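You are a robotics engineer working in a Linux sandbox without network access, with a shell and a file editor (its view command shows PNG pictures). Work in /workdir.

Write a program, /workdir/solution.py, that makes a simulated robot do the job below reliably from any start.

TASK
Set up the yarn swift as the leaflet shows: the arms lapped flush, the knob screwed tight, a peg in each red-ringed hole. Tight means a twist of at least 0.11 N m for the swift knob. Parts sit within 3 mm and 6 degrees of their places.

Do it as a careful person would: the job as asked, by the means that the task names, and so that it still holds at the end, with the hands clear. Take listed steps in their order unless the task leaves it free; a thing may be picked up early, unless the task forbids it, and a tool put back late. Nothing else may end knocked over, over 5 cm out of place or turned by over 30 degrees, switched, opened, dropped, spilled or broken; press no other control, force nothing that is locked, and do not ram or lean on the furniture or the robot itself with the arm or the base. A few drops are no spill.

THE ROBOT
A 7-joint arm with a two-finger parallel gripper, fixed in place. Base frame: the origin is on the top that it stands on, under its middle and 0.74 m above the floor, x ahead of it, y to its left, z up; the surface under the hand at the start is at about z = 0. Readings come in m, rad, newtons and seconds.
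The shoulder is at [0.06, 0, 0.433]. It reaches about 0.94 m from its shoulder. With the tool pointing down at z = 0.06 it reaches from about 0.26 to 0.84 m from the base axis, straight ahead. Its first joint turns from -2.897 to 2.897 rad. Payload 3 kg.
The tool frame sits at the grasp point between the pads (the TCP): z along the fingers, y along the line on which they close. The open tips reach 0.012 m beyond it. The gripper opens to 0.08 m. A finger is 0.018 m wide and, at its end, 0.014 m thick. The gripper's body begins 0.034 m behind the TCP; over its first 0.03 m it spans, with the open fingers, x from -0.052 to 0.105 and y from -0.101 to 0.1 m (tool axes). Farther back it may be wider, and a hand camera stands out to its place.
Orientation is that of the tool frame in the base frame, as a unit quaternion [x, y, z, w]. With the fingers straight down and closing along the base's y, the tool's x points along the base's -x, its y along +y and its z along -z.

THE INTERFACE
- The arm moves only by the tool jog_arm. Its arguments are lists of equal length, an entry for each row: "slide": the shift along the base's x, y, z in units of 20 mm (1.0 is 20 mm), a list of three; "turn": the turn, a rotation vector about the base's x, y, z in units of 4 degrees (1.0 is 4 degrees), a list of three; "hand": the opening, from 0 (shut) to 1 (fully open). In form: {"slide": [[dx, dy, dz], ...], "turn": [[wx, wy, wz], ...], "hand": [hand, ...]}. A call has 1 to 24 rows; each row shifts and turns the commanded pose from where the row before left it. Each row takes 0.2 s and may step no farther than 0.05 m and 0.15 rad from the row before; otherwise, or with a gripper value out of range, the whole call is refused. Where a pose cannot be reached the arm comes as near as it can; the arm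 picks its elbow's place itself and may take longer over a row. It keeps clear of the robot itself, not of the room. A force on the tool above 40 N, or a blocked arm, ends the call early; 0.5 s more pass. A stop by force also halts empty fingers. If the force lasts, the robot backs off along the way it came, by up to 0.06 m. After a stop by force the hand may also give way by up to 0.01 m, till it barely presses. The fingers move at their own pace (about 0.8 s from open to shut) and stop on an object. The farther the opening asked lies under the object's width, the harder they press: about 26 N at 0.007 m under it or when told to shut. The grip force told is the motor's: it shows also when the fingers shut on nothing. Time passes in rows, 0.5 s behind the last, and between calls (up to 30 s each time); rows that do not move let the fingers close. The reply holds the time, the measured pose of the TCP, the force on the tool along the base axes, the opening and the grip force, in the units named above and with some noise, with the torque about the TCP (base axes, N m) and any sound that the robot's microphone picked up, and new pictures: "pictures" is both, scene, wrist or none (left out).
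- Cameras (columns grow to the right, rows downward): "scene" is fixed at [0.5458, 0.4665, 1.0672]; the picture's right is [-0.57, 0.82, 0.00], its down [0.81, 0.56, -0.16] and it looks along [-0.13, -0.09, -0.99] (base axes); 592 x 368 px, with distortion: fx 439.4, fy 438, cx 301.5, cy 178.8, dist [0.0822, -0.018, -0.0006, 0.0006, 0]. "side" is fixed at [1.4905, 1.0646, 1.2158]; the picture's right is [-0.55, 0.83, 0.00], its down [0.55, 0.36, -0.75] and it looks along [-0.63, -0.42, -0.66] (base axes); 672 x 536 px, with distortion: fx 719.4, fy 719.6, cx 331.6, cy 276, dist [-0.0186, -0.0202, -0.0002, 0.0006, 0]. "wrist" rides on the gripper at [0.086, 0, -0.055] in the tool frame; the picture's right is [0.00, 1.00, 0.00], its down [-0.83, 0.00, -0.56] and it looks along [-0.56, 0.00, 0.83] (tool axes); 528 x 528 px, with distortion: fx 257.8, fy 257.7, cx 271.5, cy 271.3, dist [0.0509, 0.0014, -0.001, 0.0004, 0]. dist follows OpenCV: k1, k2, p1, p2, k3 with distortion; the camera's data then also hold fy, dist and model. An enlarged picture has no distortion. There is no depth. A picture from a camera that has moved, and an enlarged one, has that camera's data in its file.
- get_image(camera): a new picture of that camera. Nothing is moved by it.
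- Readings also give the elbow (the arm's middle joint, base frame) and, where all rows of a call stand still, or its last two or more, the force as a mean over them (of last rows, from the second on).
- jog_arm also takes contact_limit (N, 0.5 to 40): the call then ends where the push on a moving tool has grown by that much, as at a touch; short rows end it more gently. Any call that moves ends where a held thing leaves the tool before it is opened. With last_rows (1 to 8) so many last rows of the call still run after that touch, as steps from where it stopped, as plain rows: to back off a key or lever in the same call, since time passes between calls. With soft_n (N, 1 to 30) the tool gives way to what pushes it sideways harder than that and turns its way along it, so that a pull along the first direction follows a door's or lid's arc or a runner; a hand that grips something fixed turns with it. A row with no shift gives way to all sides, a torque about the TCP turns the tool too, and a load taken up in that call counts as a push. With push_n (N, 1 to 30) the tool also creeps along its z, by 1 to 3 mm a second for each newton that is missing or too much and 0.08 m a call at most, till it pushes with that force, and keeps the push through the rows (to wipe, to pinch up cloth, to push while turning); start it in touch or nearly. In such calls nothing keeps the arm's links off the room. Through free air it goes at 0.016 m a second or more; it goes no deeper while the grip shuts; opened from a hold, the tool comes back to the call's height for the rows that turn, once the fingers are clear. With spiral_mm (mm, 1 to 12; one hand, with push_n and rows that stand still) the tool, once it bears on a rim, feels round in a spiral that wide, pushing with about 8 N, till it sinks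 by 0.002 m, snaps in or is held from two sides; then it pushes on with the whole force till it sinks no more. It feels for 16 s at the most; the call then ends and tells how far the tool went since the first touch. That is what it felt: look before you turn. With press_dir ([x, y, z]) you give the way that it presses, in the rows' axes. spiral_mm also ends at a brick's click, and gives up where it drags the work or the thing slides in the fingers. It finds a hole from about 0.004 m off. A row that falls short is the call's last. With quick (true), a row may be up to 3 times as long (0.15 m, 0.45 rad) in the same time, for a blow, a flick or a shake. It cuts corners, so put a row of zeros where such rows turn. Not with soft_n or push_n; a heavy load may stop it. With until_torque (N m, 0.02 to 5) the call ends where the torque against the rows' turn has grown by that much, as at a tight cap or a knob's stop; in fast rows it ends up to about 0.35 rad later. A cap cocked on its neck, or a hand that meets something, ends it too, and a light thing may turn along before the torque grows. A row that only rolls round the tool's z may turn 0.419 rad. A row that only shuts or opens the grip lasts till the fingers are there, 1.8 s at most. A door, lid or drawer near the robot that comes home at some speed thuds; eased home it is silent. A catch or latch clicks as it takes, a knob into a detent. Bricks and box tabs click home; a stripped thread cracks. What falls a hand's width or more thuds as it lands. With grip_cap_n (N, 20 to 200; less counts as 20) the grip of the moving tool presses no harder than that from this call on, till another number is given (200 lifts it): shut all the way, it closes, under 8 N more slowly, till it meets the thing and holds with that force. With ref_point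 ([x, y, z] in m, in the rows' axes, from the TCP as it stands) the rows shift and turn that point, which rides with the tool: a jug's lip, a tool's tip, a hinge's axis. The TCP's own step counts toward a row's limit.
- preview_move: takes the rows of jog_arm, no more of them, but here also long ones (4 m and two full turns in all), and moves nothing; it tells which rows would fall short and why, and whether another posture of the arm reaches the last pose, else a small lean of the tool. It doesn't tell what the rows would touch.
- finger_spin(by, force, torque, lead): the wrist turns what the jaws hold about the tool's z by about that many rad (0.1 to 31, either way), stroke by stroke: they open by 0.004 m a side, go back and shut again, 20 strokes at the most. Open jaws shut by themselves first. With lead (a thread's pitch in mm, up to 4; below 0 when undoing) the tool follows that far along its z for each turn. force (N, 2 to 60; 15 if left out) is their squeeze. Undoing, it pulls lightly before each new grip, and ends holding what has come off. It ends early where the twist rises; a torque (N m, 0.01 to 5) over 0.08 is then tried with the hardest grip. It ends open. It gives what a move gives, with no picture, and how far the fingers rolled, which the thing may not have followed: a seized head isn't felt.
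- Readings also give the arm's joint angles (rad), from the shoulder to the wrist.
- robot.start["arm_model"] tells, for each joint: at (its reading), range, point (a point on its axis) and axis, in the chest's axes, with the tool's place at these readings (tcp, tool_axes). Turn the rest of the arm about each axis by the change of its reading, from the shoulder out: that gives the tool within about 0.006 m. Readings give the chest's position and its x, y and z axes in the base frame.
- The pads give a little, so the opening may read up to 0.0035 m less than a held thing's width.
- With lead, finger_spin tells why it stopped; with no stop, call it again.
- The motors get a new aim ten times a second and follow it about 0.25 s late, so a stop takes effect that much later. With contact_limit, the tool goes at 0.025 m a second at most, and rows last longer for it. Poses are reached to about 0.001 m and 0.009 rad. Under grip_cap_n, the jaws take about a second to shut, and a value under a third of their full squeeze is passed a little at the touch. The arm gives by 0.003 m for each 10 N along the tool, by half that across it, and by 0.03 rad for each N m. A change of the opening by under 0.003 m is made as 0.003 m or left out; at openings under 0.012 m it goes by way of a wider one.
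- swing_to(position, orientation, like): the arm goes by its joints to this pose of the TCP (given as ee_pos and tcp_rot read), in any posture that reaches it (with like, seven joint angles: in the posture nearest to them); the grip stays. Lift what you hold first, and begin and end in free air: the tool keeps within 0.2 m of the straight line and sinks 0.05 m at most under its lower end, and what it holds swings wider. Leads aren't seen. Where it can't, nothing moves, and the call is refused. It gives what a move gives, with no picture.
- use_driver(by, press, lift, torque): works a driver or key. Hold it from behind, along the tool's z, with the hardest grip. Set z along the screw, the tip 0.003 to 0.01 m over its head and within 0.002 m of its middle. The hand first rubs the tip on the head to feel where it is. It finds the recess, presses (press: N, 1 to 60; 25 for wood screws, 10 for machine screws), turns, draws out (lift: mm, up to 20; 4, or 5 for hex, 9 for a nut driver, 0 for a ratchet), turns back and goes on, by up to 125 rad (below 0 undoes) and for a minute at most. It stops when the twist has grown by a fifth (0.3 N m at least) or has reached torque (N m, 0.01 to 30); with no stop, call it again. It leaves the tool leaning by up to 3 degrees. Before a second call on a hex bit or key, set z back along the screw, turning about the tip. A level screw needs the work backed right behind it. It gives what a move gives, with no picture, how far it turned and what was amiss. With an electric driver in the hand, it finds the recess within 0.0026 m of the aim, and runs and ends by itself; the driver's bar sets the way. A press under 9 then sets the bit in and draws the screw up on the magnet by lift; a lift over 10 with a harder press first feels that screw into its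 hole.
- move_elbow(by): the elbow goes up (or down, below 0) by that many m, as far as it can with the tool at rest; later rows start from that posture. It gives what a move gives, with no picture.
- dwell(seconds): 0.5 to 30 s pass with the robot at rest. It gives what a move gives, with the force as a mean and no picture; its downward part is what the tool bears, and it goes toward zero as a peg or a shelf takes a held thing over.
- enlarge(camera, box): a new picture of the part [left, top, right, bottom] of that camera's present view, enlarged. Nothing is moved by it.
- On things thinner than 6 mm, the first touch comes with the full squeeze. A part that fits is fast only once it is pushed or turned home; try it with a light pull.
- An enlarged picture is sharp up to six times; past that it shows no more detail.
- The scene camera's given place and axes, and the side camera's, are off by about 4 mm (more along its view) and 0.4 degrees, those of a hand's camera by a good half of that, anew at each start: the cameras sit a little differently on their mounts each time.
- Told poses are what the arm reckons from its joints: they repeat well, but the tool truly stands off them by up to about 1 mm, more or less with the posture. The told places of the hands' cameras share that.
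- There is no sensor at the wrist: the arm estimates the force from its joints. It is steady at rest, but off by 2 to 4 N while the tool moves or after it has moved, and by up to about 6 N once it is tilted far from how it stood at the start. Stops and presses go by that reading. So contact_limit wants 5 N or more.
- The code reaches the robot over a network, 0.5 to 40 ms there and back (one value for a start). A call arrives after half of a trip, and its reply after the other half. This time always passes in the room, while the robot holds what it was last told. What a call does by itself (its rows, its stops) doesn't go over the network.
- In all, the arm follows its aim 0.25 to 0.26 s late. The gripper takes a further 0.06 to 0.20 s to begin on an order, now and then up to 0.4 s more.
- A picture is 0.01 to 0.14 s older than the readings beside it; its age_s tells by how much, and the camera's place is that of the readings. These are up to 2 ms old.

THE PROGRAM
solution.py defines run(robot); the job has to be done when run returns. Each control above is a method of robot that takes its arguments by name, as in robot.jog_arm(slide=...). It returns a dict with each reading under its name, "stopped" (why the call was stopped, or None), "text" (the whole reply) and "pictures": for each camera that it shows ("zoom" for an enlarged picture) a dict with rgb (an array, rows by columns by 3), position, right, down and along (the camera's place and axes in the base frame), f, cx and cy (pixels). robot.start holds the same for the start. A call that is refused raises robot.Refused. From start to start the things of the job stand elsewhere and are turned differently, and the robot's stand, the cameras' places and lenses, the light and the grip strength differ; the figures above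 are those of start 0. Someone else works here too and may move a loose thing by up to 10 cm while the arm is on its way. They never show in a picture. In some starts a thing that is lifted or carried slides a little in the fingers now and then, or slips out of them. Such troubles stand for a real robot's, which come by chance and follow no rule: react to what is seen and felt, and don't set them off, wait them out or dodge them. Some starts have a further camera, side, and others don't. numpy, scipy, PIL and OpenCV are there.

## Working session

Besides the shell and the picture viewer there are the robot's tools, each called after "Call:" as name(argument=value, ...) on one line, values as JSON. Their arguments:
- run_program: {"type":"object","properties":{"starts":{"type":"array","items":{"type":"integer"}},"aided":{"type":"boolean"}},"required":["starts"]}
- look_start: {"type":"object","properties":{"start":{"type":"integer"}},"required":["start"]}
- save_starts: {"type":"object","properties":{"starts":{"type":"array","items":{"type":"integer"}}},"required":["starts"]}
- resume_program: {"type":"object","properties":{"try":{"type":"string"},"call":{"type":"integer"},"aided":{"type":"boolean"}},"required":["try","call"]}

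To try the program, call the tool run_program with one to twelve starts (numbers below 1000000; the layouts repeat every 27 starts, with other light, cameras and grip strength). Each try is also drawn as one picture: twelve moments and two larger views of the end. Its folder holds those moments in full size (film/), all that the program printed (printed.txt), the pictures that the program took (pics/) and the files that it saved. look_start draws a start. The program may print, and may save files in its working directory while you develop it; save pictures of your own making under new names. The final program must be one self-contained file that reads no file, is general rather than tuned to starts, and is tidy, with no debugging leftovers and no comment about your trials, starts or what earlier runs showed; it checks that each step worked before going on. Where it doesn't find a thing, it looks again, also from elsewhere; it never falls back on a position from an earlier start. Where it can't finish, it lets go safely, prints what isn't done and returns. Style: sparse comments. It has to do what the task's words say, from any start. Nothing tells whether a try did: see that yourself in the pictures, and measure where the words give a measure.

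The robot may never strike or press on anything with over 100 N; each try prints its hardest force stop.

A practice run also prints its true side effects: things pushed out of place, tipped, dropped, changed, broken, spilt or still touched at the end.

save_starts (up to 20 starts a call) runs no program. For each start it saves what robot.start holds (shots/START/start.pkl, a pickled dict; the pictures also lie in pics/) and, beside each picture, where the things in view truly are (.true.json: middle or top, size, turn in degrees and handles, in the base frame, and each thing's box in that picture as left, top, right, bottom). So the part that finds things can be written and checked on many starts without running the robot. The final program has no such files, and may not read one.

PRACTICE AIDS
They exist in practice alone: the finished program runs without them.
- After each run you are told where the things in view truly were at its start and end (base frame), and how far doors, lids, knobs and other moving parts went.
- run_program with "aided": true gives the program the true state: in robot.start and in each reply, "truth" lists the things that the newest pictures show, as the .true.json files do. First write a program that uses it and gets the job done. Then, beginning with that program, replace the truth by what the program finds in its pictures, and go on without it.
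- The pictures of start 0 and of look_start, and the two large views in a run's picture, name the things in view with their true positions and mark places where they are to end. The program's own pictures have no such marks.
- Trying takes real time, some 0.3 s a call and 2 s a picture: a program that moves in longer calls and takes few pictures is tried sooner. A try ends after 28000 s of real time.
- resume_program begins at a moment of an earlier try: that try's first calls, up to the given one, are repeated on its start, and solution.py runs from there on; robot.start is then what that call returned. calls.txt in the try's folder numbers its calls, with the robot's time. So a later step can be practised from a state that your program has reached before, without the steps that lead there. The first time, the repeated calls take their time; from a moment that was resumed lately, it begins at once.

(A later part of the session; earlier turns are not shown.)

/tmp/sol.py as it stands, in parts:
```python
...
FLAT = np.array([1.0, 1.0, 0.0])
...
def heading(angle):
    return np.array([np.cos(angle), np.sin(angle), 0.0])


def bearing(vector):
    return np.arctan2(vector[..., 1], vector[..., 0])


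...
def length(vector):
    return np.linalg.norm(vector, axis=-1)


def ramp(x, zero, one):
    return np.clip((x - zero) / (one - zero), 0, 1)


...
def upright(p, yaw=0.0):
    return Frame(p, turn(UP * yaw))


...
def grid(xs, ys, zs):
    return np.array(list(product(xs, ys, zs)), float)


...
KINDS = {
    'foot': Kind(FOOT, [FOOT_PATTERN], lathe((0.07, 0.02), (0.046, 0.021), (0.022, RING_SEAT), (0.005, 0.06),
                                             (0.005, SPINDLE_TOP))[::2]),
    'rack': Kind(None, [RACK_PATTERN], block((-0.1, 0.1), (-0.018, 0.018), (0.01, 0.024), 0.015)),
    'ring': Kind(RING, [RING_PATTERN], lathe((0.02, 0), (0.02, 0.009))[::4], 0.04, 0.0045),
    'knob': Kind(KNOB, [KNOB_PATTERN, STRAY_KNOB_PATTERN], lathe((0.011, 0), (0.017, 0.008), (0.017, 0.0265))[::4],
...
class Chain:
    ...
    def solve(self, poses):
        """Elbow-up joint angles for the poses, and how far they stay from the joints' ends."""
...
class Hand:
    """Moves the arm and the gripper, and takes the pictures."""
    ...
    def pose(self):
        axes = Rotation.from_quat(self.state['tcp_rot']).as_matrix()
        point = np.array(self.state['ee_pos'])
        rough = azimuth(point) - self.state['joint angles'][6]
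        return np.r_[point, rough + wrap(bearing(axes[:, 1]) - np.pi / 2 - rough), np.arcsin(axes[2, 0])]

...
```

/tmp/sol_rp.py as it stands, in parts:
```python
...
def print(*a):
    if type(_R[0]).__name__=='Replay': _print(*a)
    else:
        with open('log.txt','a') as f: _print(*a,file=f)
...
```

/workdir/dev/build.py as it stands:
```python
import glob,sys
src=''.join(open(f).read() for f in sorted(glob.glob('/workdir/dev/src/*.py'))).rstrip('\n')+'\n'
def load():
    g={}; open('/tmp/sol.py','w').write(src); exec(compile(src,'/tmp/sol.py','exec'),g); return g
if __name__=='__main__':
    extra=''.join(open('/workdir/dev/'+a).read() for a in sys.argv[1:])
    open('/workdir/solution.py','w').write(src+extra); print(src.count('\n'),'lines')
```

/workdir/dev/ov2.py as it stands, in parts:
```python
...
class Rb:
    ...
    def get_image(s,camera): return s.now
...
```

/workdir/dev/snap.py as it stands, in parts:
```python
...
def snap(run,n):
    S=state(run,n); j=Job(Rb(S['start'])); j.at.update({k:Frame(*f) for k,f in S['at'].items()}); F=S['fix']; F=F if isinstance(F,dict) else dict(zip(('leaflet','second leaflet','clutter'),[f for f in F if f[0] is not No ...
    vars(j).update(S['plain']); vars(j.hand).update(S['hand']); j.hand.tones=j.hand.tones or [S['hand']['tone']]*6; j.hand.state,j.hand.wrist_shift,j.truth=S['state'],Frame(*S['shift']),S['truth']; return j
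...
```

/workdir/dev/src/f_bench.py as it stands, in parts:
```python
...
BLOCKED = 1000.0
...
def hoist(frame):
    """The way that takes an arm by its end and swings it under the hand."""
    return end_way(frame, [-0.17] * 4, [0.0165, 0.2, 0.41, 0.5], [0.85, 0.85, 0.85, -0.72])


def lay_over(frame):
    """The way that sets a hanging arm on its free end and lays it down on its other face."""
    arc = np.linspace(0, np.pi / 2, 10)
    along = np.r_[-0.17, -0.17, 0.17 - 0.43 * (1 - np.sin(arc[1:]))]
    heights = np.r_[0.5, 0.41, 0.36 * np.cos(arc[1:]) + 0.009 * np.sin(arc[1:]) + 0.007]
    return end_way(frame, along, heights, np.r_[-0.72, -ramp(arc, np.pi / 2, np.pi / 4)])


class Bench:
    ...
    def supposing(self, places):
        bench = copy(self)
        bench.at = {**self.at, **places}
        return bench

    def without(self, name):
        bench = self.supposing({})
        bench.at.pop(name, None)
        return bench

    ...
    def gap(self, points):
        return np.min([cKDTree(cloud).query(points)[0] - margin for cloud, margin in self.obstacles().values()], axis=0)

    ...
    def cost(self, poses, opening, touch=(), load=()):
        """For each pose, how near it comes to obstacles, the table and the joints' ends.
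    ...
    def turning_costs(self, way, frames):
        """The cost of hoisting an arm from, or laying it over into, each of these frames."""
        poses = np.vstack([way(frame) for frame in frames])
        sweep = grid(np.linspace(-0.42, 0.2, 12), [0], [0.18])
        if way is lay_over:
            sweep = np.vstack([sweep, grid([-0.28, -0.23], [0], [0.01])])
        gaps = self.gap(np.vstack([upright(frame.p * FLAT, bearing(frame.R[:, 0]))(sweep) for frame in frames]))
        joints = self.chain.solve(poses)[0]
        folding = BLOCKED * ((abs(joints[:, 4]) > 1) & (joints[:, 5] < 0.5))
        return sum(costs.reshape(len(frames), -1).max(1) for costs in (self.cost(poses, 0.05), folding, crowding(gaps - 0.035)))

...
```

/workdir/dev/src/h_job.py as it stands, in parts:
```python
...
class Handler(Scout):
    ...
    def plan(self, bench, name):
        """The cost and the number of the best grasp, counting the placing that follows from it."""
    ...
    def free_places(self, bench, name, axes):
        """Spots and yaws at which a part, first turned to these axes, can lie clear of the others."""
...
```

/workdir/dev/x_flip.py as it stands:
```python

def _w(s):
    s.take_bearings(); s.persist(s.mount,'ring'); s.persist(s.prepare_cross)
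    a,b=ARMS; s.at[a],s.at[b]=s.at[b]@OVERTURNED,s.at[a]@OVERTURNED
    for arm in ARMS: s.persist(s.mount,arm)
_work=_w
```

Call:
run_program(starts=[0,1,2,6,13,19], aided=true)

```text
start 0: the program ran to its end; ended at 542 s after 305 calls; force stops 0; side effects: none; picture: runs/087_start0/film.png
truly, at the start (base frame, m): swift foot middle [0.271, 0.42, 0.041], turned -177.0 degrees; thrust ring middle [0.298, 0.211, 0.005], turned 130.0 degrees; swift arm middle [0.558, 0.277, 0.009], turned 110.0 degrees; swift arm middle [0.714, 0.339, 0.009], turned -76.0 degrees; yarn peg middle [0.207, 0.3, 0.057], turned -180.0 degrees; yarn peg middle [0.162, 0.3, 0.057], turned -180.0 degrees; yarn peg middle [0.117, 0.3, 0.057], turned -180.0 degrees; yarn peg middle [0.072, 0.3, 0.057], turned -180.0 degrees; swift knob middle [0.075, 0.481, 0.014], turned 54.0 degrees; lantern cane middle [-0.12, 0.417, 0.047], turned -180.0 degrees; lantern cane middle [-0.12, 0.379, 0.047], turned -180.0 degrees; lantern cane middle [-0.12, 0.455, 0.047], turned -180.0 degrees; lantern cane middle [-0.12, 0.341, 0.047], turned -180.0 degrees; lantern cane middle [-0.12, 0.303, 0.047], turned -180.0 degrees; lantern cane middle [-0.12, 0.265, 0.047], turned -180.0 degrees
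truly, at the end (base frame, m): swift foot middle [0.271, 0.42, 0.041], turned -177.0 degrees; thrust ring middle [0.271, 0.42, 0.045], turned 158.0 degrees; swift arm middle [0.271, 0.42, 0.058], turned 105.0 degrees; swift arm middle [0.271, 0.42, 0.058], turned -165.0 degrees; yarn peg middle [0.207, 0.3, 0.057], turned -180.0 degrees; yarn peg middle [0.162, 0.3, 0.057], turned -180.0 degrees; yarn peg middle [0.117, 0.3, 0.057], turned -180.0 degrees; yarn peg middle [0.072, 0.3, 0.057], turned -180.0 degrees; swift knob middle [0.075, 0.481, 0.014], turned 54.0 degrees

start 1: the program ran to its end; ended at 230 s after 149 calls; force stops 0; side effects: none; picture: runs/087_start1/film.png
truly, at the start (base frame, m): swift foot middle [0.563, 0.069, 0.041], turned -87.0 degrees; thrust ring middle [0.653, 0.329, 0.005], turned 136.0 degrees; swift arm middle [0.346, -0.088, 0.009], turned 123.0 degrees; swift arm middle [0.265, -0.192, 0.009], turned 147.0 degrees; yarn peg middle [0.631, 0.207, 0.057], turned 45.0 degrees; yarn peg middle [0.663, 0.239, 0.057], turned 45.0 degrees; yarn peg middle [0.695, 0.271, 0.057], turned 45.0 degrees; yarn peg middle [0.726, 0.303, 0.057], turned 45.0 degrees; swift knob middle [0.717, 0.17, 0.014], turned 177.0 degrees
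truly, at the end (base frame, m): swift foot middle [0.563, 0.069, 0.041], turned -87.0 degrees; thrust ring middle [0.563, 0.07, 0.045], turned 126.0 degrees; swift arm middle [0.346, -0.088, 0.009], turned 123.0 degrees; swift arm middle [0.45, 0.001, 0.009], turned 100.0 degrees; yarn peg middle [0.631, 0.207, 0.057], turned 45.0 degrees; yarn peg middle [0.663, 0.239, 0.057], turned 45.0 degrees; yarn peg middle [0.695, 0.271, 0.057], turned 45.0 degrees; yarn peg middle [0.726, 0.303, 0.057], turned 45.0 degrees; swift knob middle [0.717, 0.17, 0.014], turned 177.0 degrees; leaflet middle [0.294, 0.321, 0.133], turned 46.0 degrees
Trouble('there is no room to put the lower arm down')

start 2: the program ran to its end; ended at 683 s after 382 calls; force stops 0; side effects: none; picture: runs/087_start2/film.png
truly, at the start (base frame, m): swift foot middle [0.645, 0.045, 0.041], turned 77.0 degrees; thrust ring middle [0.469, -0.149, 0.005], turned 157.0 degrees; swift arm middle [0.691, -0.206, 0.009], turned 28.0 degrees; swift arm middle [0.778, -0.385, 0.009], turned -114.0 degrees; yarn peg middle [0.43, 0.065, 0.057], turned 135.0 degrees; yarn peg middle [0.398, 0.097, 0.057], turned 135.0 degrees; yarn peg middle [0.366, 0.129, 0.057], turned 135.0 degrees; yarn peg middle [0.334, 0.161, 0.057], turned 135.0 degrees; swift knob middle [0.492, -0.037, 0.014], turned -125.0 degrees; lantern cane middle [0.227, 0.326, 0.047], turned 135.0 degrees; lantern cane middle [0.254, 0.353, 0.047], turned 135.0 degrees; lantern cane middle [0.2, 0.299, 0.047], turned 135.0 degrees; lantern cane middle [0.281, 0.38, 0.047], turned 135.0 degrees; lantern cane middle [0.173, 0.272, 0.047], turned 135.0 degrees
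truly, at the end (base frame, m): swift foot middle [0.645, 0.045, 0.041], turned 77.0 degrees; thrust ring middle [0.645, 0.046, 0.045], turned -173.0 degrees; swift arm middle [0.646, 0.045, 0.058], turned -30.0 degrees; swift arm middle [0.646, 0.045, 0.058], turned 60.0 degrees; yarn peg middle [0.43, 0.065, 0.057], turned 135.0 degrees; yarn peg middle [0.398, 0.097, 0.057], turned 135.0 degrees; yarn peg middle [0.366, 0.129, 0.057], turned 135.0 degrees; yarn peg middle [0.334, 0.161, 0.057], turned 135.0 degrees; swift knob middle [0.492, -0.037, 0.014], turned -125.0 degrees

start 6: the program ran to its end; ended at 597 s after 362 calls; force stops 0; side effects: none; picture: runs/087_start6/film.png
truly, at the start (base frame, m): swift foot middle [0.564, 0.127, 0.041], turned -172.0 degrees; thrust ring middle [0.735, 0.036, 0.005], turned -151.0 degrees; swift arm middle [0.657, -0.177, 0.009], turned 80.0 degrees; swift arm middle [0.742, -0.364, 0.009], turned -146.0 degrees; yarn peg middle [0.43, 0.065, 0.057], turned 135.0 degrees; yarn peg middle [0.398, 0.097, 0.057], turned 135.0 degrees; yarn peg middle [0.366, 0.129, 0.057], turned 135.0 degrees; yarn peg middle [0.334, 0.161, 0.057], turned 135.0 degrees; swift knob middle [0.504, -0.079, 0.014], turned 176.0 degrees; lantern cane middle [0.227, 0.326, 0.047], turned 135.0 degrees; lantern cane middle [0.254, 0.353, 0.047], turned 135.0 degrees; lantern cane middle [0.2, 0.299, 0.047], turned 135.0 degrees; lantern cane middle [0.281, 0.38, 0.047], turned 135.0 degrees; lantern cane middle [0.173, 0.272, 0.047], turned 135.0 degrees; lantern cane middle [0.308, 0.407, 0.047], turned 135.0 degrees
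truly, at the end (base frame, m): swift foot middle [0.564, 0.127, 0.041], turned -172.0 degrees; thrust ring middle [0.564, 0.127, 0.045], turned -151.0 degrees; swift arm middle [0.563, 0.128, 0.058], turned 142.0 degrees; swift arm middle [0.563, 0.128, 0.058], turned -128.0 degrees; yarn peg middle [0.43, 0.065, 0.057], turned 135.0 degrees; yarn peg middle [0.398, 0.097, 0.057], turned 135.0 degrees; yarn peg middle [0.366, 0.129, 0.057], turned 135.0 degrees; yarn peg middle [0.334, 0.161, 0.057], turned 135.0 degrees; swift knob middle [0.504, -0.079, 0.014], turned 176.0 degrees

start 13: the program ran to its end; ended at 675 s after 379 calls; force stops 0; side effects: none; picture: runs/087_start13/film.png
truly, at the start (base frame, m): swift foot middle [0.439, -0.394, 0.041], turned 131.0 degrees; thrust ring middle [0.282, -0.1, 0.005], turned -110.0 degrees; swift arm middle [0.38, -0.657, 0.009], turned -16.0 degrees; swift arm middle [0.273, -0.797, 0.009], turned -176.0 degrees; yarn peg middle [0.35, -0.257, 0.057], turned 90.0 degrees; yarn peg middle [0.35, -0.212, 0.057], turned 90.0 degrees; yarn peg middle [0.35, -0.167, 0.057], turned 90.0 degrees; yarn peg middle [0.35, -0.122, 0.057], turned 90.0 degrees; swift knob middle [0.469, -0.091, 0.014], turned -160.0 degrees; leaflet middle [0.054, -0.455, 0.133], turned 90.0 degrees
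truly, at the end (base frame, m): swift foot middle [0.439, -0.394, 0.041], turned 131.0 degrees; thrust ring middle [0.438, -0.394, 0.045], turned -100.0 degrees; swift arm middle [0.439, -0.394, 0.058], turned 165.0 degrees; swift arm middle [0.439, -0.394, 0.058], turned -105.0 degrees; yarn peg middle [0.35, -0.257, 0.057], turned 90.0 degrees; yarn peg middle [0.35, -0.212, 0.057], turned 90.0 degrees; yarn peg middle [0.35, -0.167, 0.057], turned 90.0 degrees; yarn peg middle [0.35, -0.123, 0.057], turned 92.0 degrees; swift knob middle [0.469, -0.091, 0.014], turned -160.0 degrees

start 19: the program ran to its end; ended at 983 s after 528 calls; force stops 0; side effects: none; picture: runs/087_start19/film.png
truly, at the start (base frame, m): swift foot middle [0.704, -0.095, 0.041], turned 127.0 degrees; thrust ring middle [0.606, 0.046, 0.005], turned -9.0 degrees; swift arm middle [0.695, -0.307, 0.009], turned -139.0 degrees; swift arm middle [0.822, -0.325, 0.009], turned -135.0 degrees; yarn peg middle [0.43, 0.065, 0.057], turned 135.0 degrees; yarn peg middle [0.398, 0.097, 0.057], turned 135.0 degrees; yarn peg middle [0.366, 0.129, 0.057], turned 135.0 degrees; yarn peg middle [0.334, 0.161, 0.057], turned 135.0 degrees; swift knob middle [0.489, -0.019, 0.014], turned 172.0 degrees; lantern cane middle [0.281, 0.38, 0.047], turned 135.0 degrees; lantern cane middle [0.308, 0.407, 0.047], turned 135.0 degrees; lantern cane middle [0.254, 0.353, 0.047], turned 135.0 degrees; lantern cane middle [0.227, 0.326, 0.047], turned 135.0 degrees; lantern cane middle [0.2, 0.299, 0.047], turned 135.0 degrees; lantern cane middle [0.173, 0.272, 0.047], turned 135.0 degrees; lantern ring middle [0.191, 0.474, 0.007], turned 135.0 degrees
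truly, at the end (base frame, m): swift foot middle [0.704, -0.095, 0.041], turned 127.0 degrees; thrust ring middle [0.705, -0.095, 0.045], turned -5.0 degrees; swift arm middle [0.705, -0.095, 0.058], turned 113.0 degrees; swift arm middle [0.705, -0.095, 0.058], turned 23.0 degrees; yarn peg middle [0.43, 0.065, 0.057], turned 135.0 degrees; yarn peg middle [0.398, 0.097, 0.057], turned 135.0 degrees; yarn peg middle [0.366, 0.129, 0.057], turned 135.0 degrees; yarn peg middle [0.334, 0.161, 0.057], turned 135.0 degrees; swift knob middle [0.489, -0.019, 0.014], turned 172.0 degrees
```

```bash
cd /workdir/dev; grep -n "> overturn\|> put_down\|Not done" ../runs/087_start1/log.txt | cut -c1-150; cat > v4.py <<'E'
from snap import *
import re,sys
run=sys.argv[1]; n=int(sys.argv[2])
j=snap(run,n); name='lower arm'; kind=KINDS[name]
print(name,{k:np.round(f.p[:2],2) for k,f in j.at.items()}, {k:(c.min(0).round(2),c.max(0).round(2)) for k,(c,m) in j.bench.fixtures.items()})
b=j.bench.without(name)
beds=[upright(s,y) for s,y in j.free_places(b,name,np.eye(3))]; print(len(beds))
P=np.vstack([lay_over(f) for f in beds]); C=b.cost(P,0.05).reshape(len(beds),-1); q,sp=b.chain.solve(P)
fold=((abs(q[:,4])>1)&(q[:,5]<.5)).reshape(len(beds),-1)
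print('cost ok per stage',(C<BLOCKED).sum(0),'\nspare ok',(sp.reshape(len(beds),-1)>.02).sum(0),'\nnofold',(~fold).sum(0),'all',(C.max(1)<BLOCKED).sum(),((C.max(1)<BLOCKED)&~fold.any(1)).sum())
T=b.turning_costs(lay_over,beds); print('turning ok',(T<BLOCKED).sum())
for k in np.flatnonzero(C.max(1)<BLOCKED): print(beds[k].p[:2],np.degrees(bearing(beds[k].R[:,0])).round(),fold[k].any(),T[k].round(), q.reshape(len(beds),-1,7)[k,1:4,4:6].ravel(), j.plan(b.supposing({name:beds[k]}),name)[0].round() if T[k]<BLOCKED else '')
E
python3 v4.py 087_start1 $(grep "> overturn" ../runs/087_start1/log.txt | tail -1 | sed 's/.*#\([0-9]*\).*/\1/')
```

```text
33: > overturn['lower arm'] #87 t119.0
45: > put_down[] #115 t171.5
51: > overturn['lower arm'] #137 t208.8
67:Not done: there is no room to put the lower arm down. Not fitted: lower arm, upper arm, knob, peg 1, peg 2, peg 3, peg 4.
lower arm {'foot': array([0.56, 0.07]), 'rack': array([0.68, 0.26]), 'peg 1': array([0.63, 0.21]), 'peg 2': array([0.66, 0.24]), 'peg 3': array([0.69, 0.27]), 'peg 4': array([0.73, 0.3 ]), 'upper arm': array([ 0.35, -0.09]), 'knob': array([0.72, 0.17]), 'ring': array([0.56, 0.07]), 'lower arm': array([0.45, 0.  ])} {'stand': (array([-0.19, -0.13,  0.07]), array([0.15, 0.21, 0.7 ])), 'base': (array([-0.03, -0.09,  0.13]), array([0.15, 0.09, 0.22])), 'leaflet': (array([0.07, 0.1 , 0.  ]), array([0.51, 0.54, 0.26])), 'clutter': (array([0.03, 0.31, 0.02]), array([0.97, 0.83, 0.1 ]))}
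62
cost ok per stage [51 45 44 41 39 39 39 36 35 35 31] 
spare ok [59 48 46 41 39 39 39 36 35 43 55] 
nofold [62 46 50 50 52 60 60 55 54 59 62] all 11 6
turning ok 0
[0.45 0.  ] -70.0 False 1042.0 [0.934 1.433 0.991 1.323 0.871 1.406] 
[0.525 0.2  ] -130.0 True 1000.0 [1.85  0.262 2.018 0.273 2.126 0.363] 
[ 0.425 -0.025] -70.0 False 1046.0 [0.886 1.488 0.942 1.368 0.817 1.443] 
[0.45 0.15] -130.0 True 1002.0 [1.976 0.296 2.162 0.333 2.181 0.42 ] 
[0.5   0.175] -130.0 True 1000.0 [1.895 0.287 2.067 0.307 2.136 0.396] 
[0.475 0.175] -130.0 True 1001.0 [1.96  0.273 2.141 0.302 2.193 0.391] 
[0.45 0.  ] -80.0 False 1044.0 [1.05  1.298 1.124 1.201 0.999 1.302] 
[0.475 0.15 ] -130.0 True 1001.0 [1.919 0.312 2.096 0.339 2.131 0.428] 
[ 0.45  -0.025] -80.0 False 1050.0 [1.008 1.349 1.075 1.246 0.952 1.341] 
[0.45  0.025] -80.0 False 1042.0 [1.093 1.247 1.172 1.155 1.047 1.262] 
[0.45  0.025] -90.0 False 1047.0 [1.207 1.103 1.305 1.026 1.182 1.145] 
```

```bash
cd /workdir/dev; python3 - <<'E'
p='src/f_bench.py'; s=open(p).read()
a=s[s.index("        sweep = grid(np.linspace(-0.42"):s.index("        gaps = self.gap(np.vstack([upright(frame.p * FLAT")]
print(a)
b='''        sweep = grid(np.linspace(-0.29, 0.2, 10), [0], [0.18])
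        if way is lay_over:
            sweep = np.vstack([sweep, grid([-0.28, -0.23], [0], [0.01])])
'''
open(p,'w').write(s.replace(a,b))
E
cat > x_hang.py <<'E'

_feel=Hand.feel; _follow=Hand.follow
def _fo(s,*legs,**k):
    r=_follow(s,*legs,**k)
    if s.width>.02 and s.pose[4]<-.6 and s.pose[2]>.39 and 'contact_limit' not in k:
        T=[t for c in ('scene','wrist') for t in s.robot.get_image(camera=c).get('truth') or [] if t['name']=='swift arm' and t['centre'][2]>.1]
        if T:
            d=np.array(T[0]['centre'])-s.pose[:3]; print('HANG',s.pose,'lean',round(np.degrees(np.arctan2(d@heading(s.pose[3]),-d[2]))),'len',round(length(d),3))
    return r
Hand.follow=_fo
E
python3 build.py dbg.py x_flip.py x_hang.py
```

```text
        sweep = grid(np.linspace(-0.42, 0.2, 12), [0], [0.18])
        if way is lay_over:
            sweep = np.vstack([sweep, grid([-0.28, -0.23], [0], [0.01])])

1857 lines
```

Call:
run_program(starts=[1,3], aided=true)

```text
start 1: the program ran to its end; ended at 312 s after 210 calls; force stops 0; side effects: none; picture: runs/088_start1/film.png
truly, at the start (base frame, m): swift foot middle [0.563, 0.069, 0.041], turned -87.0 degrees; thrust ring middle [0.653, 0.329, 0.005], turned 136.0 degrees; swift arm middle [0.346, -0.088, 0.009], turned 123.0 degrees; swift arm middle [0.265, -0.192, 0.009], turned 147.0 degrees; yarn peg middle [0.631, 0.207, 0.057], turned 45.0 degrees; yarn peg middle [0.663, 0.239, 0.057], turned 45.0 degrees; yarn peg middle [0.695, 0.271, 0.057], turned 45.0 degrees; yarn peg middle [0.726, 0.303, 0.057], turned 45.0 degrees; swift knob middle [0.717, 0.17, 0.014], turned 177.0 degrees
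truly, at the end (base frame, m): swift foot middle [0.563, 0.069, 0.041], turned -87.0 degrees; thrust ring middle [0.562, 0.069, 0.045], turned 158.0 degrees; swift arm middle [0.346, -0.088, 0.009], turned 123.0 degrees; swift arm middle [0.45, 0.0, 0.009], turned 100.0 degrees; yarn peg middle [0.631, 0.207, 0.057], turned 45.0 degrees; yarn peg middle [0.663, 0.239, 0.057], turned 45.0 degrees; yarn peg middle [0.695, 0.271, 0.057], turned 45.0 degrees; yarn peg middle [0.726, 0.303, 0.057], turned 45.0 degrees; swift knob middle [0.717, 0.17, 0.014], turned 177.0 degrees; leaflet middle [0.294, 0.321, 0.133], turned 46.0 degrees
Trouble('there is no room to put the lower arm down')

start 3: the program ran to its end; ended at 868 s after 547 calls; force stops 1, the hardest at 40 N; side effects: none; picture: runs/088_start3/film.png
truly, at the start (base frame, m): swift foot middle [0.484, 0.024, 0.041], turned 153.0 degrees; thrust ring middle [0.696, 0.033, 0.005], turned -50.0 degrees; swift arm middle [0.36, -0.183, 0.009], turned -31.0 degrees; swift arm middle [0.225, -0.25, 0.009], turned 140.0 degrees; yarn peg middle [0.631, 0.136, 0.057], turned 45.0 degrees; yarn peg middle [0.663, 0.168, 0.057], turned 45.0 degrees; yarn peg middle [0.695, 0.2, 0.057], turned 45.0 degrees; yarn peg middle [0.727, 0.232, 0.057], turned 45.0 degrees; swift knob middle [0.689, -0.064, 0.014], turned 159.0 degrees; leaflet middle [0.323, 0.265, 0.133], turned 56.0 degrees
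truly, at the end (base frame, m): swift foot middle [0.484, 0.024, 0.041], turned 153.0 degrees; thrust ring middle [0.485, 0.024, 0.045], turned -50.0 degrees; swift arm middle [0.485, 0.024, 0.058], turned 7.0 degrees; swift arm middle [0.485, 0.024, 0.058], turned 97.0 degrees; yarn peg middle [0.631, 0.136, 0.057], turned 45.0 degrees; yarn peg middle [0.663, 0.168, 0.057], turned 45.0 degrees; yarn peg middle [0.695, 0.2, 0.057], turned 45.0 degrees; yarn peg middle [0.727, 0.232, 0.057], turned 45.0 degrees; swift knob middle [0.689, -0.064, 0.014], turned 159.0 degrees; leaflet middle [0.323, 0.265, 0.133], turned 56.0 degrees
```

```bash
cd /workdir/dev; for s in 1 3; do echo == $s; sed -n '/prepare_cross/,$p' ../runs/088_start$s/log.txt | grep -v "measure_\|plan \|locate" | cut -c1-200 | head -70; done
```

```text
== 1
> prepare_cross[] #142 t202.1
 > inspect['lower arm'] #142 t202.1
 plan_cross[] #150 ->  172
> mount['lower arm'] #150 t209.0
 > overturn['lower arm'] #150 t209.0
  > inspect['lower arm'] #150 t209.0
 > pick['lower arm'] #157 t228.2
  > inspect['lower arm'] #157 t228.2
  > spin_cross[] #161 t232.6
 > insert[] #178 t257.2
 > put_down[] #178 t257.2
   #184 t272.3 jog_arm [0.456, -0.0329, 0.0176] F [2.3, -1.4, -1.1] op 0.0298 stopped in row 24: the force on the tool changed by as much as was asked; the commanded po []  
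  > release[] #184 t272.3
  > find['lower arm'] #187 t276.8
   identify['lower arm'] #200 -> True [449.9   0.1  18. ] y-80.2 t[-0.  0.] up [-0.  0. -1.] truth [0.45, 0.0, 0.009] y100.0 t180 q0.9
> mount['lower arm'] #200 t294.1
 > overturn['lower arm'] #200 t294.1
  > inspect['lower arm'] #200 t294.1
5, in new
    try: r=old(self,*a,**k)
           ~~~^^^^^^^^^^^^^
  File "solution.py", line 1642, in overturn
                                            ~~~~~~~~~~~~~~~~~~^^^^^^
  File "solution.py", line 1637, in plan_overturn
    return way, beds[self.best_place(name, costs, tops, sequel)]
                     ~~~~~~~~~~~~~~~^^^^^^^^^^^^^^^^^^^^^^^^^^^
  File "solution.py", line 1591, in best_place
    raise Trouble(f'there is no room to put the {name} down')
<run_path>.Trouble: there is no room to put the lower arm down

Not done: there is no room to put the lower arm down. Not fitted: lower arm, upper arm, knob, peg 1, peg 2, peg 3, peg 4.
> stand_down[] #206 t302.8
calls 210 t 312.1 cpu 53
== 3
> prepare_cross[] #82 t110.0
 > inspect['lower arm'] #82 t110.0
 plan_cross[] #89 ->  98
> mount['lower arm'] #89 t116.3
 > overturn['lower arm'] #89 t116.3
  > inspect['lower arm'] #89 t116.3
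   #109 t169.5 jog_arm [0.3541, -0.3593, 0.1949] F [-2.4, -0.9, 1.9] op 0.0 stopped in row 5: the held thing left the tool; the commanded pose is now the measured one []  
Trying again: a part slipped out of the fingers
> find['lower arm'] #112 t174.8
 identify['lower arm'] #131 -> True [ 240.  -263.1   18. ] y-40.0 t[-0.  0.] up [-0.  0. -1.] truth [0.24, -0.263, 0.009] y140.0 t180 q0.99
> find_swift[] #131 t196.4
> mount['lower arm'] #139 t212.6
 > overturn['lower arm'] #139 t212.6
  > inspect['lower arm'] #139 t212.6
HANG [ 0.3701 -0.3726  0.4997 -0.7026 -0.7127] lean 22 len 0.173
HANG [ 0.3702 -0.3727  0.4999 -0.7021 -0.7201] lean 23 len 0.172
HANG [ 0.2904 -0.0172  0.4999  2.7897 -0.7204] lean 22 len 0.173
HANG [ 0.2904 -0.0163  0.4104  2.7979 -1.0017] lean 25 len 0.17
  > release[] #184 t299.1
  > inspect['lower arm'] #187 t303.7
 > pick['lower arm'] #194 t309.9
  > inspect['lower arm'] #200 t319.2
  > spin_cross[] #204 t322.8
  > inspect['lower arm'] #215 t338.8
  > spin_cross[] #220 t343.8
  > drag['lower arm'] #220 t343.8
   #228 t373.5 jog_arm [0.4468, -0.0723, 0.0211] F [1.4, -2.1, 1.8] op 0.0 stopped in row 8: the force on the tool changed by as much as was asked; the commanded pos []  
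   > inspect['lower arm'] #231 t379.8
 > insert[] #254 t413.1
   #270 t431.0 jog_arm [0.4803, 0.0559, 0.0634] F [-0.4, -0.9, 1.0] op 0.0298 stopped in row 12: the force on the tool changed by as much as was asked; the commanded po []  
  > release[] #270 t431.0
 leave[] #276 ->  q[0.98] fit [484.4  23.1  49.5] y97.4 t[0.  0.2]
> mount['upper arm'] #276 t436.5
 > overturn['upper arm'] #276 t436.5
  > inspect['upper arm'] #276 t436.5
HANG [ 0.5066 -0.2689  0.4997 -0.541  -0.7196] lean 27 len 0.172
HANG [ 0.5066 -0.2689  0.4992 -0.5397 -0.7301] lean 28 len 0.172
HANG [ 0.2324 -0.1456  0.4999  2.9668 -0.7221] lean 23 len 0.172
HANG [ 0.2321 -0.1459  0.4098  2.9667 -1.0012] lean 39 len 0.172
   #315 t495.0 jog_arm [0.2264, -0.1446, 0.3811] F [-2.4, -1.8, -0.8] op 0.0298 stopped in row 11: the force on the tool changed by as much as was asked; the commanded po []  
  > release[] #315 t495.0
  > inspect['upper arm'] #318 t499.6
   > find['upper arm'] #327 t509.0
    identify['upper arm'] #344 -> False none q0.53
    identify['upper arm'] #356 -> False none q0.44
    identify['upper arm'] #381 -> True [ 182.8 -170.1   15. ] y176.9 t[ -3.1 -57.2] up [-0.0539 -0.9985  0.    ] truth [0.182, -0.179, 0.015] y-3.0 t90 q0.77
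 > pick['upper arm'] #381 t589.5
  > inspect['upper arm'] #381 t589.5
  > spin_cross[] #384 t598.5
  > drag['upper arm'] #384 t598.5
   #391 t626.9 jog_arm [0.1818, -0.1791, 0.0449] F [0.6, -0.3, -0.7] op 0.0 stopped in row 6: the force on the tool changed by as much as was asked; the commanded pos []  
   > inspect['upper arm'] #394 t633.3
    > find['upper arm'] #400 t639.1
     identify['upper arm'] #416 -> True [ 193.2 -152.1   15. ] y175.3 t[ -4.7 -57.1] up [-0.0827 -0.9966  0.    ] truth [0.193, -0.161, 0.015] y-5.0 t90 q0.88
  > inspect['upper arm'] #416 t658.4
  > spin_cross[] #419 t667.4
  > drag['upper arm'] #419 t667.4
   #426 t695.3 jog_arm [0.1925, -0.1605, 0.045] F [-0.6, -1.1, 0.4] op 0.0 stopped in row 6: the force on the tool passed its limit at 40 N (the readings are from af []  
   > inspect['upper arm'] #429 t701.8
    > find['upper arm'] #435 t707.5
     identify['upper arm'] #451 -> True [ 192.4 -136.9    0. ] y175.3 t[0. 0.] up [0. 0. 1.] truth [0.193, -0.137, 0.009] y-5.0 t180 q0.92
 > insert[] #468 t758.0
   #469 t760.0 jog_arm [0.2422, -0.1495, 0.1694] F [-0.5, -0.8, 0.6] op 0.0 stopped in row 3: the held thing left the tool; the commanded pose is now the measured one []  
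Trying again: a part slipped out of the fingers
> find['upper arm'] #472 t764.7
 identify['upper arm'] #491 -> True [ 229.7 -145.6    0. ] y174.4 t[0. 0.] up [0. 0. 1.] truth [0.23, -0.145, 0.009] y-6.0 t180 q0.91
> find_swift[] #491 t786.0
> mount['upper arm'] #499 t800.5
 > pick['upper arm'] #499 t800.5
 > insert[] #517 t830.7
```

```bash
cd /workdir/dev; python3 - <<'E'
p='src/f_bench.py'; s=open(p).read()
a=s[s.index("        sweep = grid(np.linspace(-0.29"):s.index("        gaps = self.gap(np.vstack([upright(frame.p * FLAT")]
b='''        sweep = grid(np.linspace(-0.36, 0.2, 11), [0], [0.18])
        if way is lay_over:
            sweep = np.vstack([sweep, np.linspace((-0.36, 0, 0.1), (-0.23, 0, 0.01), 4)])
'''
s=s.replace(a,b)
s=s.replace("[0.85, 0.85, 0.85, -0.72])","[0.85, 0.85, 0.85, -0.5])").replace("np.r_[-0.72, -ramp(arc, np.pi / 2, np.pi / 4)]","np.r_[-0.5, -0.78 * ramp(arc, np.pi / 2, np.pi / 4)]")
open(p,'w').write(s)
E
grep -n "0\.5\]\|0\.78" src/f_bench.py; python3 v4.py 087_start1 137;  python3 build.py dbg.py x_flip.py x_hang.py
```

```text
72:    return end_way(frame, [-0.17] * 4, [0.0165, 0.2, 0.41, 0.5], [0.85, 0.85, 0.85, -0.5])
80:    return end_way(frame, along, heights, np.r_[-0.5, -0.78 * ramp(arc, np.pi / 2, np.pi / 4)])
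lower arm {'foot': array([0.56, 0.07]), 'rack': array([0.68, 0.26]), 'peg 1': array([0.63, 0.21]), 'peg 2': array([0.66, 0.24]), 'peg 3': array([0.69, 0.27]), 'peg 4': array([0.73, 0.3 ]), 'upper arm': array([ 0.35, -0.09]), 'knob': array([0.72, 0.17]), 'ring': array([0.56, 0.07]), 'lower arm': array([0.45, 0.  ])} {'stand': (array([-0.19, -0.13,  0.07]), array([0.15, 0.21, 0.7 ])), 'base': (array([-0.03, -0.09,  0.13]), array([0.15, 0.09, 0.22])), 'leaflet': (array([0.07, 0.1 , 0.  ]), array([0.51, 0.54, 0.26])), 'clutter': (array([0.03, 0.31, 0.02]), array([0.97, 0.83, 0.1 ]))}
62
cost ok per stage [52 55 54 51 48 42 38 38 41 43 31] 
spare ok [57 60 57 51 48 42 38 38 41 47 55] 
nofold [62 47 45 46 45 47 51 56 55 60 62] all 13 7
turning ok 0
[ 0.4  -0.05] -60.0 False 1050.0 [0.619 1.526 0.663 1.383 0.569 1.404] 
[0.45 0.  ] -70.0 False 1042.0 [0.796 1.282 0.862 1.155 0.769 1.234] 
[0.55  0.225] -140.0 True 2042.0 [0.86  0.12  1.054 0.074 1.535 0.063] 
[0.525 0.2  ] -130.0 True 1002.0 [1.109 0.231 1.297 0.192 1.558 0.216] 
[ 0.425 -0.025] -70.0 False 1046.0 [0.76  1.339 0.823 1.203 0.726 1.274] 
[0.5   0.175] -130.0 True 1000.0 [1.186 0.232 1.402 0.198 1.62  0.232] 
[0.525 0.2  ] -140.0 True 2033.0 [0.999 0.112 1.241 0.07  1.672 0.081] 
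[0.475 0.175] -130.0 True 1001.0 [1.227 0.206 1.476 0.176 1.687 0.214] 
[0.45 0.  ] -80.0 False 1044.0 [0.883 1.151 0.965 1.032 0.875 1.129] 
[0.475 0.15 ] -130.0 True 1000.0 [1.245 0.238 1.487 0.209 1.659 0.251] 
[ 0.45  -0.025] -80.0 False 1050.0 [0.852 1.2   0.927 1.078 0.836 1.169] 
[0.45  0.025] -80.0 False 1042.0 [0.913 1.101 1.001 0.986 0.914 1.088] 
[0.45  0.025] -90.0 False 1047.0 [0.991 0.963 1.098 0.861 1.02  0.97 ] 
1857 lines
```

```bash
cd /workdir/dev; sed -i 's/s.pose\[4\]<-.6/s.pose[4]<-.45/' x_hang.py; python3 build.py dbg.py x_flip.py x_hang.py
```

```text
1857 lines
```

Call:
run_program(starts=[3,0,7,10], aided=true)

```text
start 3: the program ran to its end; ended at 952 s after 504 calls; force stops 0; side effects: none; picture: runs/089_start3/film.png
truly, at the start (base frame, m): swift foot middle [0.484, 0.024, 0.041], turned 153.0 degrees; thrust ring middle [0.696, 0.033, 0.005], turned -50.0 degrees; swift arm middle [0.36, -0.183, 0.009], turned -31.0 degrees; swift arm middle [0.225, -0.25, 0.009], turned 140.0 degrees; yarn peg middle [0.631, 0.136, 0.057], turned 45.0 degrees; yarn peg middle [0.663, 0.168, 0.057], turned 45.0 degrees; yarn peg middle [0.695, 0.2, 0.057], turned 45.0 degrees; yarn peg middle [0.727, 0.232, 0.057], turned 45.0 degrees; swift knob middle [0.689, -0.064, 0.014], turned 159.0 degrees; leaflet middle [0.323, 0.265, 0.133], turned 56.0 degrees
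truly, at the end (base frame, m): 
Trouble('a step failed again and again')

start 0: the program ran to its end; ended at 525 s after 313 calls; force stops 0; side effects: none; picture: runs/089_start0/film.png
truly, at the start (base frame, m): swift foot middle [0.271, 0.42, 0.041], turned -177.0 degrees; thrust ring middle [0.298, 0.211, 0.005], turned 130.0 degrees; swift arm middle [0.558, 0.277, 0.009], turned 110.0 degrees; swift arm middle [0.714, 0.339, 0.009], turned -76.0 degrees; yarn peg middle [0.207, 0.3, 0.057], turned -180.0 degrees; yarn peg middle [0.162, 0.3, 0.057], turned -180.0 degrees; yarn peg middle [0.117, 0.3, 0.057], turned -180.0 degrees; yarn peg middle [0.072, 0.3, 0.057], turned -180.0 degrees; swift knob middle [0.075, 0.481, 0.014], turned 54.0 degrees; lantern cane middle [-0.12, 0.417, 0.047], turned -180.0 degrees; lantern cane middle [-0.12, 0.379, 0.047], turned -180.0 degrees; lantern cane middle [-0.12, 0.455, 0.047], turned -180.0 degrees; lantern cane middle [-0.12, 0.341, 0.047], turned -180.0 degrees; lantern cane middle [-0.12, 0.303, 0.047], turned -180.0 degrees; lantern cane middle [-0.12, 0.265, 0.047], turned -180.0 degrees
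truly, at the end (base frame, m): swift foot middle [0.271, 0.42, 0.041], turned -177.0 degrees; thrust ring middle [0.271, 0.42, 0.045], turned 155.0 degrees; swift arm middle [0.271, 0.42, 0.058], turned -75.0 degrees; swift arm middle [0.271, 0.42, 0.058], turned -165.0 degrees; yarn peg middle [0.207, 0.3, 0.057], turned -180.0 degrees; yarn peg middle [0.162, 0.3, 0.057], turned -180.0 degrees; yarn peg middle [0.117, 0.3, 0.057], turned -180.0 degrees; yarn peg middle [0.072, 0.3, 0.057], turned -180.0 degrees; swift knob middle [0.075, 0.481, 0.014], turned 54.0 degrees

start 7: the simulator could not run this start; take another

start 10: the program ran to its end; ended at 285 s after 186 calls; force stops 0; side effects: none; picture: runs/089_start10/film.png
truly, at the start (base frame, m): 
truly, at the end (base frame, m): swift foot middle [0.384, 0.291, 0.041], turned 176.0 degrees; thrust ring middle [0.384, 0.291, 0.045], turned 65.0 degrees; swift arm middle [0.355, 0.088, 0.009], turned 167.0 degrees; swift arm middle [0.384, 0.291, 0.058], turned 151.0 degrees; yarn peg middle [0.35, 0.543, 0.057], turned 90.0 degrees; yarn peg middle [0.35, 0.588, 0.057], turned 90.0 degrees; yarn peg middle [0.35, 0.633, 0.057], turned 90.0 degrees; yarn peg middle [0.35, 0.678, 0.057], turned 90.0 degrees; swift knob middle [0.336, 0.784, 0.014], turned 149.0 degrees
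Trouble('there is no room to put the upper arm down')
```

```bash
cd /workdir/dev; for s in 3 0 7 10; do echo == $s; sed -n '/prepare_cross/,$p' ../runs/089_start$s/log.txt | grep -v "measure_\|plan \|locate\|inspect\|as much as was asked.*NOPE" | cut -c1-150 | head -60; done
```

```text
== 3
> prepare_cross[] #114 t152.9
 plan_cross[] #122 ->  82
> mount['lower arm'] #122 t161.8
 > overturn['lower arm'] #122 t161.8
HANG [ 0.3546 -0.3594  0.4999 -0.7075 -0.4996] lean 15 len 0.171
HANG [ 0.3546 -0.3595  0.4994 -0.709  -0.5047] lean 15 len 0.171
HANG [ 0.7099  0.0979  0.5002  1.0473 -0.5036] lean 14 len 0.171
HANG [ 0.7104  0.0966  0.4095  1.0496 -0.7802] lean 29 len 0.171
  > release[] #165 t267.5
 > pick['lower arm'] #175 t278.5
 > insert[] #195 t309.7
   #211 t327.5 jog_arm [0.491, 0.0894, 0.066] F [-1.2, -0.6, 0.6] op 0.0298 stopped in row 12: the force on the tool changed by as much as was asked; 
  > release[] #211 t327.5
 leave[] #217 ->  q[0.99] fit [495.3 123.2  49.5] y82.6 t[ 0.1 -0.2]
> mount['upper arm'] #217 t332.9
 > overturn['upper arm'] #217 t332.9
HANG [ 0.5057 -0.2697  0.5004 -0.5426 -0.5066] lean 10 len 0.172
HANG [ 0.5059 -0.2699  0.4999 -0.5422 -0.502 ] lean 10 len 0.172
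HANG [ 0.5597 -0.0695  0.4999  0.8728 -0.4992] lean 9 len 0.172
HANG [ 0.5587 -0.0701  0.4101  0.8713 -0.7772] lean 25 len 0.172
  > release[] #257 t416.8
 > pick['upper arm'] #267 t428.2
  > spin_cross[] #271 t432.8
 > insert[] #284 t461.2
 > put_down[] #284 t461.2
   #286 t474.8 jog_arm [0.4715, -0.1991, 0.014] F [2.2, 0.1, 0.0] op 0.0298 stopped in row 24: the force on the tool changed by as much as was asked; 
  > release[] #286 t474.8
> mount['upper arm'] #289 t479.8
 > pick['upper arm'] #289 t479.8
  > spin_cross[] #293 t483.7
 > insert[] #307 t512.7
 > put_down[] #307 t512.7
   #309 t526.5 jog_arm [0.4711, -0.2004, 0.0137] F [1.7, 0.5, -0.1] op 0.0298 stopped in row 24: the force on the tool changed by as much as was asked
  > release[] #309 t526.5
> mount['upper arm'] #312 t531.7
 > pick['upper arm'] #312 t531.7
  > spin_cross[] #317 t536.7
 > insert[] #331 t566.0
 > put_down[] #331 t566.0
   #333 t579.8 jog_arm [0.4718, -0.1996, 0.0137] F [1.3, -0.6, 2.6] op 0.0298 stopped in row 24: the force on the tool changed by as much as was asked
  > release[] #333 t579.8
> mount['upper arm'] #336 t584.4
 > pick['upper arm'] #336 t584.4
  > spin_cross[] #340 t588.3
 > insert[] #354 t617.3
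 > put_down[] #354 t617.3
   #356 t630.9 jog_arm [0.4716, -0.2005, 0.0147] F [0.5, -1.0, -1.1] op 0.0298 stopped in row 24: the force on the tool changed by as much as was aske
  > release[] #356 t630.9
> mount['upper arm'] #359 t635.9
 > pick['upper arm'] #359 t635.9
  > spin_cross[] #363 t639.8
 > insert[] #377 t668.2
 > put_down[] #377 t668.2
   #379 t681.8 jog_arm [0.4706, -0.2001, 0.0138] F [0.4, -1.4, -0.3] op 0.0298 stopped in row 24: the force on the tool changed by as much as was aske
  > release[] #379 t681.8
> mount['upper arm'] #382 t687.0
 > pick['upper arm'] #382 t687.0
  > spin_cross[] #386 t690.9
 > insert[] #399 t718.7
 > put_down[] #399 t718.7
== 0
> prepare_cross[] #78 t108.0
 plan_cross[] #86 ->  15
> mount['lower arm'] #86 t115.1
 > overturn['lower arm'] #86 t115.1
HANG [ 0.7555  0.1727  0.4999 -1.3241 -0.4996] lean 22 len 0.173
HANG [ 0.7555  0.1727  0.4994 -1.3241 -0.4996] lean 22 len 0.173
HANG [ 0.671   0.4926  0.4998  1.7469 -0.5004] lean 21 len 0.174
HANG [ 0.6708  0.4925  0.4103  1.7433 -0.7776] lean 37 len 0.173
  > release[] #132 t222.9
 > pick['lower arm'] #142 t235.2
 > insert[] #155 t258.0
   #173 t279.1 jog_arm [0.3028, 0.4277, 0.0635] F [0.7, -0.8, 0.4] op 0.03 stopped in row 12: the force on the tool changed by as much as was asked; t
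  > release[] #173 t279.1
 leave[] #179 ->  q[0.99] fit [270.8 419.2  49.3] y15.1 t[0.1 0.1]
> mount['upper arm'] #179 t284.6
 > overturn['upper arm'] #179 t284.6
 > pick['upper arm'] #188 t294.6
  > spin_cross[] #192 t299.4
 > insert[] #208 t335.6
 > put_down[] #208 t335.6
   #214 t354.5 jog_arm [0.5679, 0.206, 0.0153] F [0.6, -0.4, 1.2] op 0.03 stopped in row 24: the force on the tool changed by as much as was asked; th
  > release[] #214 t354.5
  > find['upper arm'] #217 t359.1
   identify['upper arm'] #231 -> True [599.5 199.6  18. ] y-10.4 t[-0.  0.] up [-0.  0. -1.] truth [0.6, 0.2, 0.009] y170.0 t0 q0.96
> mount['upper arm'] #231 t378.1
 > overturn['upper arm'] #231 t378.1
HANG [ 0.4326  0.2303  0.4998  2.9624 -0.5029] lean 20 len 0.172
HANG [ 0.405   0.2245  0.5005  3.143  -0.4992] lean 20 len 0.173
HANG [ 0.4053  0.2249  0.4099  3.1427 -0.784 ] lean 36 len 0.173
  > release[] #262 t457.9
 > pick['upper arm'] #272 t469.1
 > insert[] #285 t491.1
   #303 t510.9 jog_arm [0.2631, 0.452, 0.0626] F [-0.4, -1.2, -0.9] op 0.03 stopped in row 12: the force on the tool changed by as much as was asked; 
  > release[] #303 t510.9
 leave[] #309 ->  q[1.0] fit [271.4 419.8  48.7] y105.1 t[0.  0.1]
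> stand_down[] #309 t516.6
calls 313 t 524.5 cpu 96
== 7
== 10
> prepare_cross[] #72 t99.8
 plan_cross[] #79 ->  150
> mount['lower arm'] #79 t106.3
 > overturn['lower arm'] #79 t106.3
HANG [ 0.5296 -0.0431  0.5     0.0932 -0.4997] lean 32 len 0.172
HANG [ 0.5296 -0.043   0.5     0.0932 -0.4997] lean 32 len 0.172
HANG [ 0.4707  0.4683  0.501   1.7449 -0.5007] lean 32 len 0.172
HANG [ 0.4708  0.4668  0.4096  1.7414 -0.782 ] lean 46 len 0.172
  > release[] #121 t200.3
 > pick['lower arm'] #131 t212.6
 > insert[] #149 t241.4
   #166 t258.8 jog_arm [0.4131, 0.2731, 0.0709] F [1.0, -1.8, -1.5] op 0.0299 stopped in row 10: the force on the tool changed by as much as was asked
   #167 t260.0 jog_arm [0.4144, 0.2734, 0.0667] F [1.4, -2.6, -0.3] op 0.0299 stopped in row 3: the force on the tool changed by as much as was asked;
  > release[] #167 t260.0
 leave[] #173 ->  q[0.98] fit [383.  290.   49.8] y150.4 t[0.6 0.3]
> mount['upper arm'] #173 t265.6
 > overturn['upper arm'] #173 t265.6
5, in new
    try: r=old(self,*a,**k)
           ~~~^^^^^^^^^^^^^
  File "solution.py", line 1642, in overturn
                                            ~~~~~~~~~~~~~~~~~~^^^^^^
  File "solution.py", line 1637, in plan_overturn
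    return way, beds[self.best_place(name, costs, tops, sequel)]
                     ~~~~~~~~~~~~~~~^^^^^^^^^^^^^^^^^^^^^^^^^^^
  File "solution.py", line 1591, in best_place
    raise Trouble(f'there is no room to put the {name} down')
<run_path>.Trouble: there is no room to put the upper arm down

Not done: there is no room to put the upper arm down. Not fitted: upper arm, knob, peg 1, peg 2, peg 3, peg 4.
> stand_down[] #182 t272.3
calls 186 t 284.7 cpu 45sed: can't read ../runs/089_start7/log.txt: No such file or directory
```

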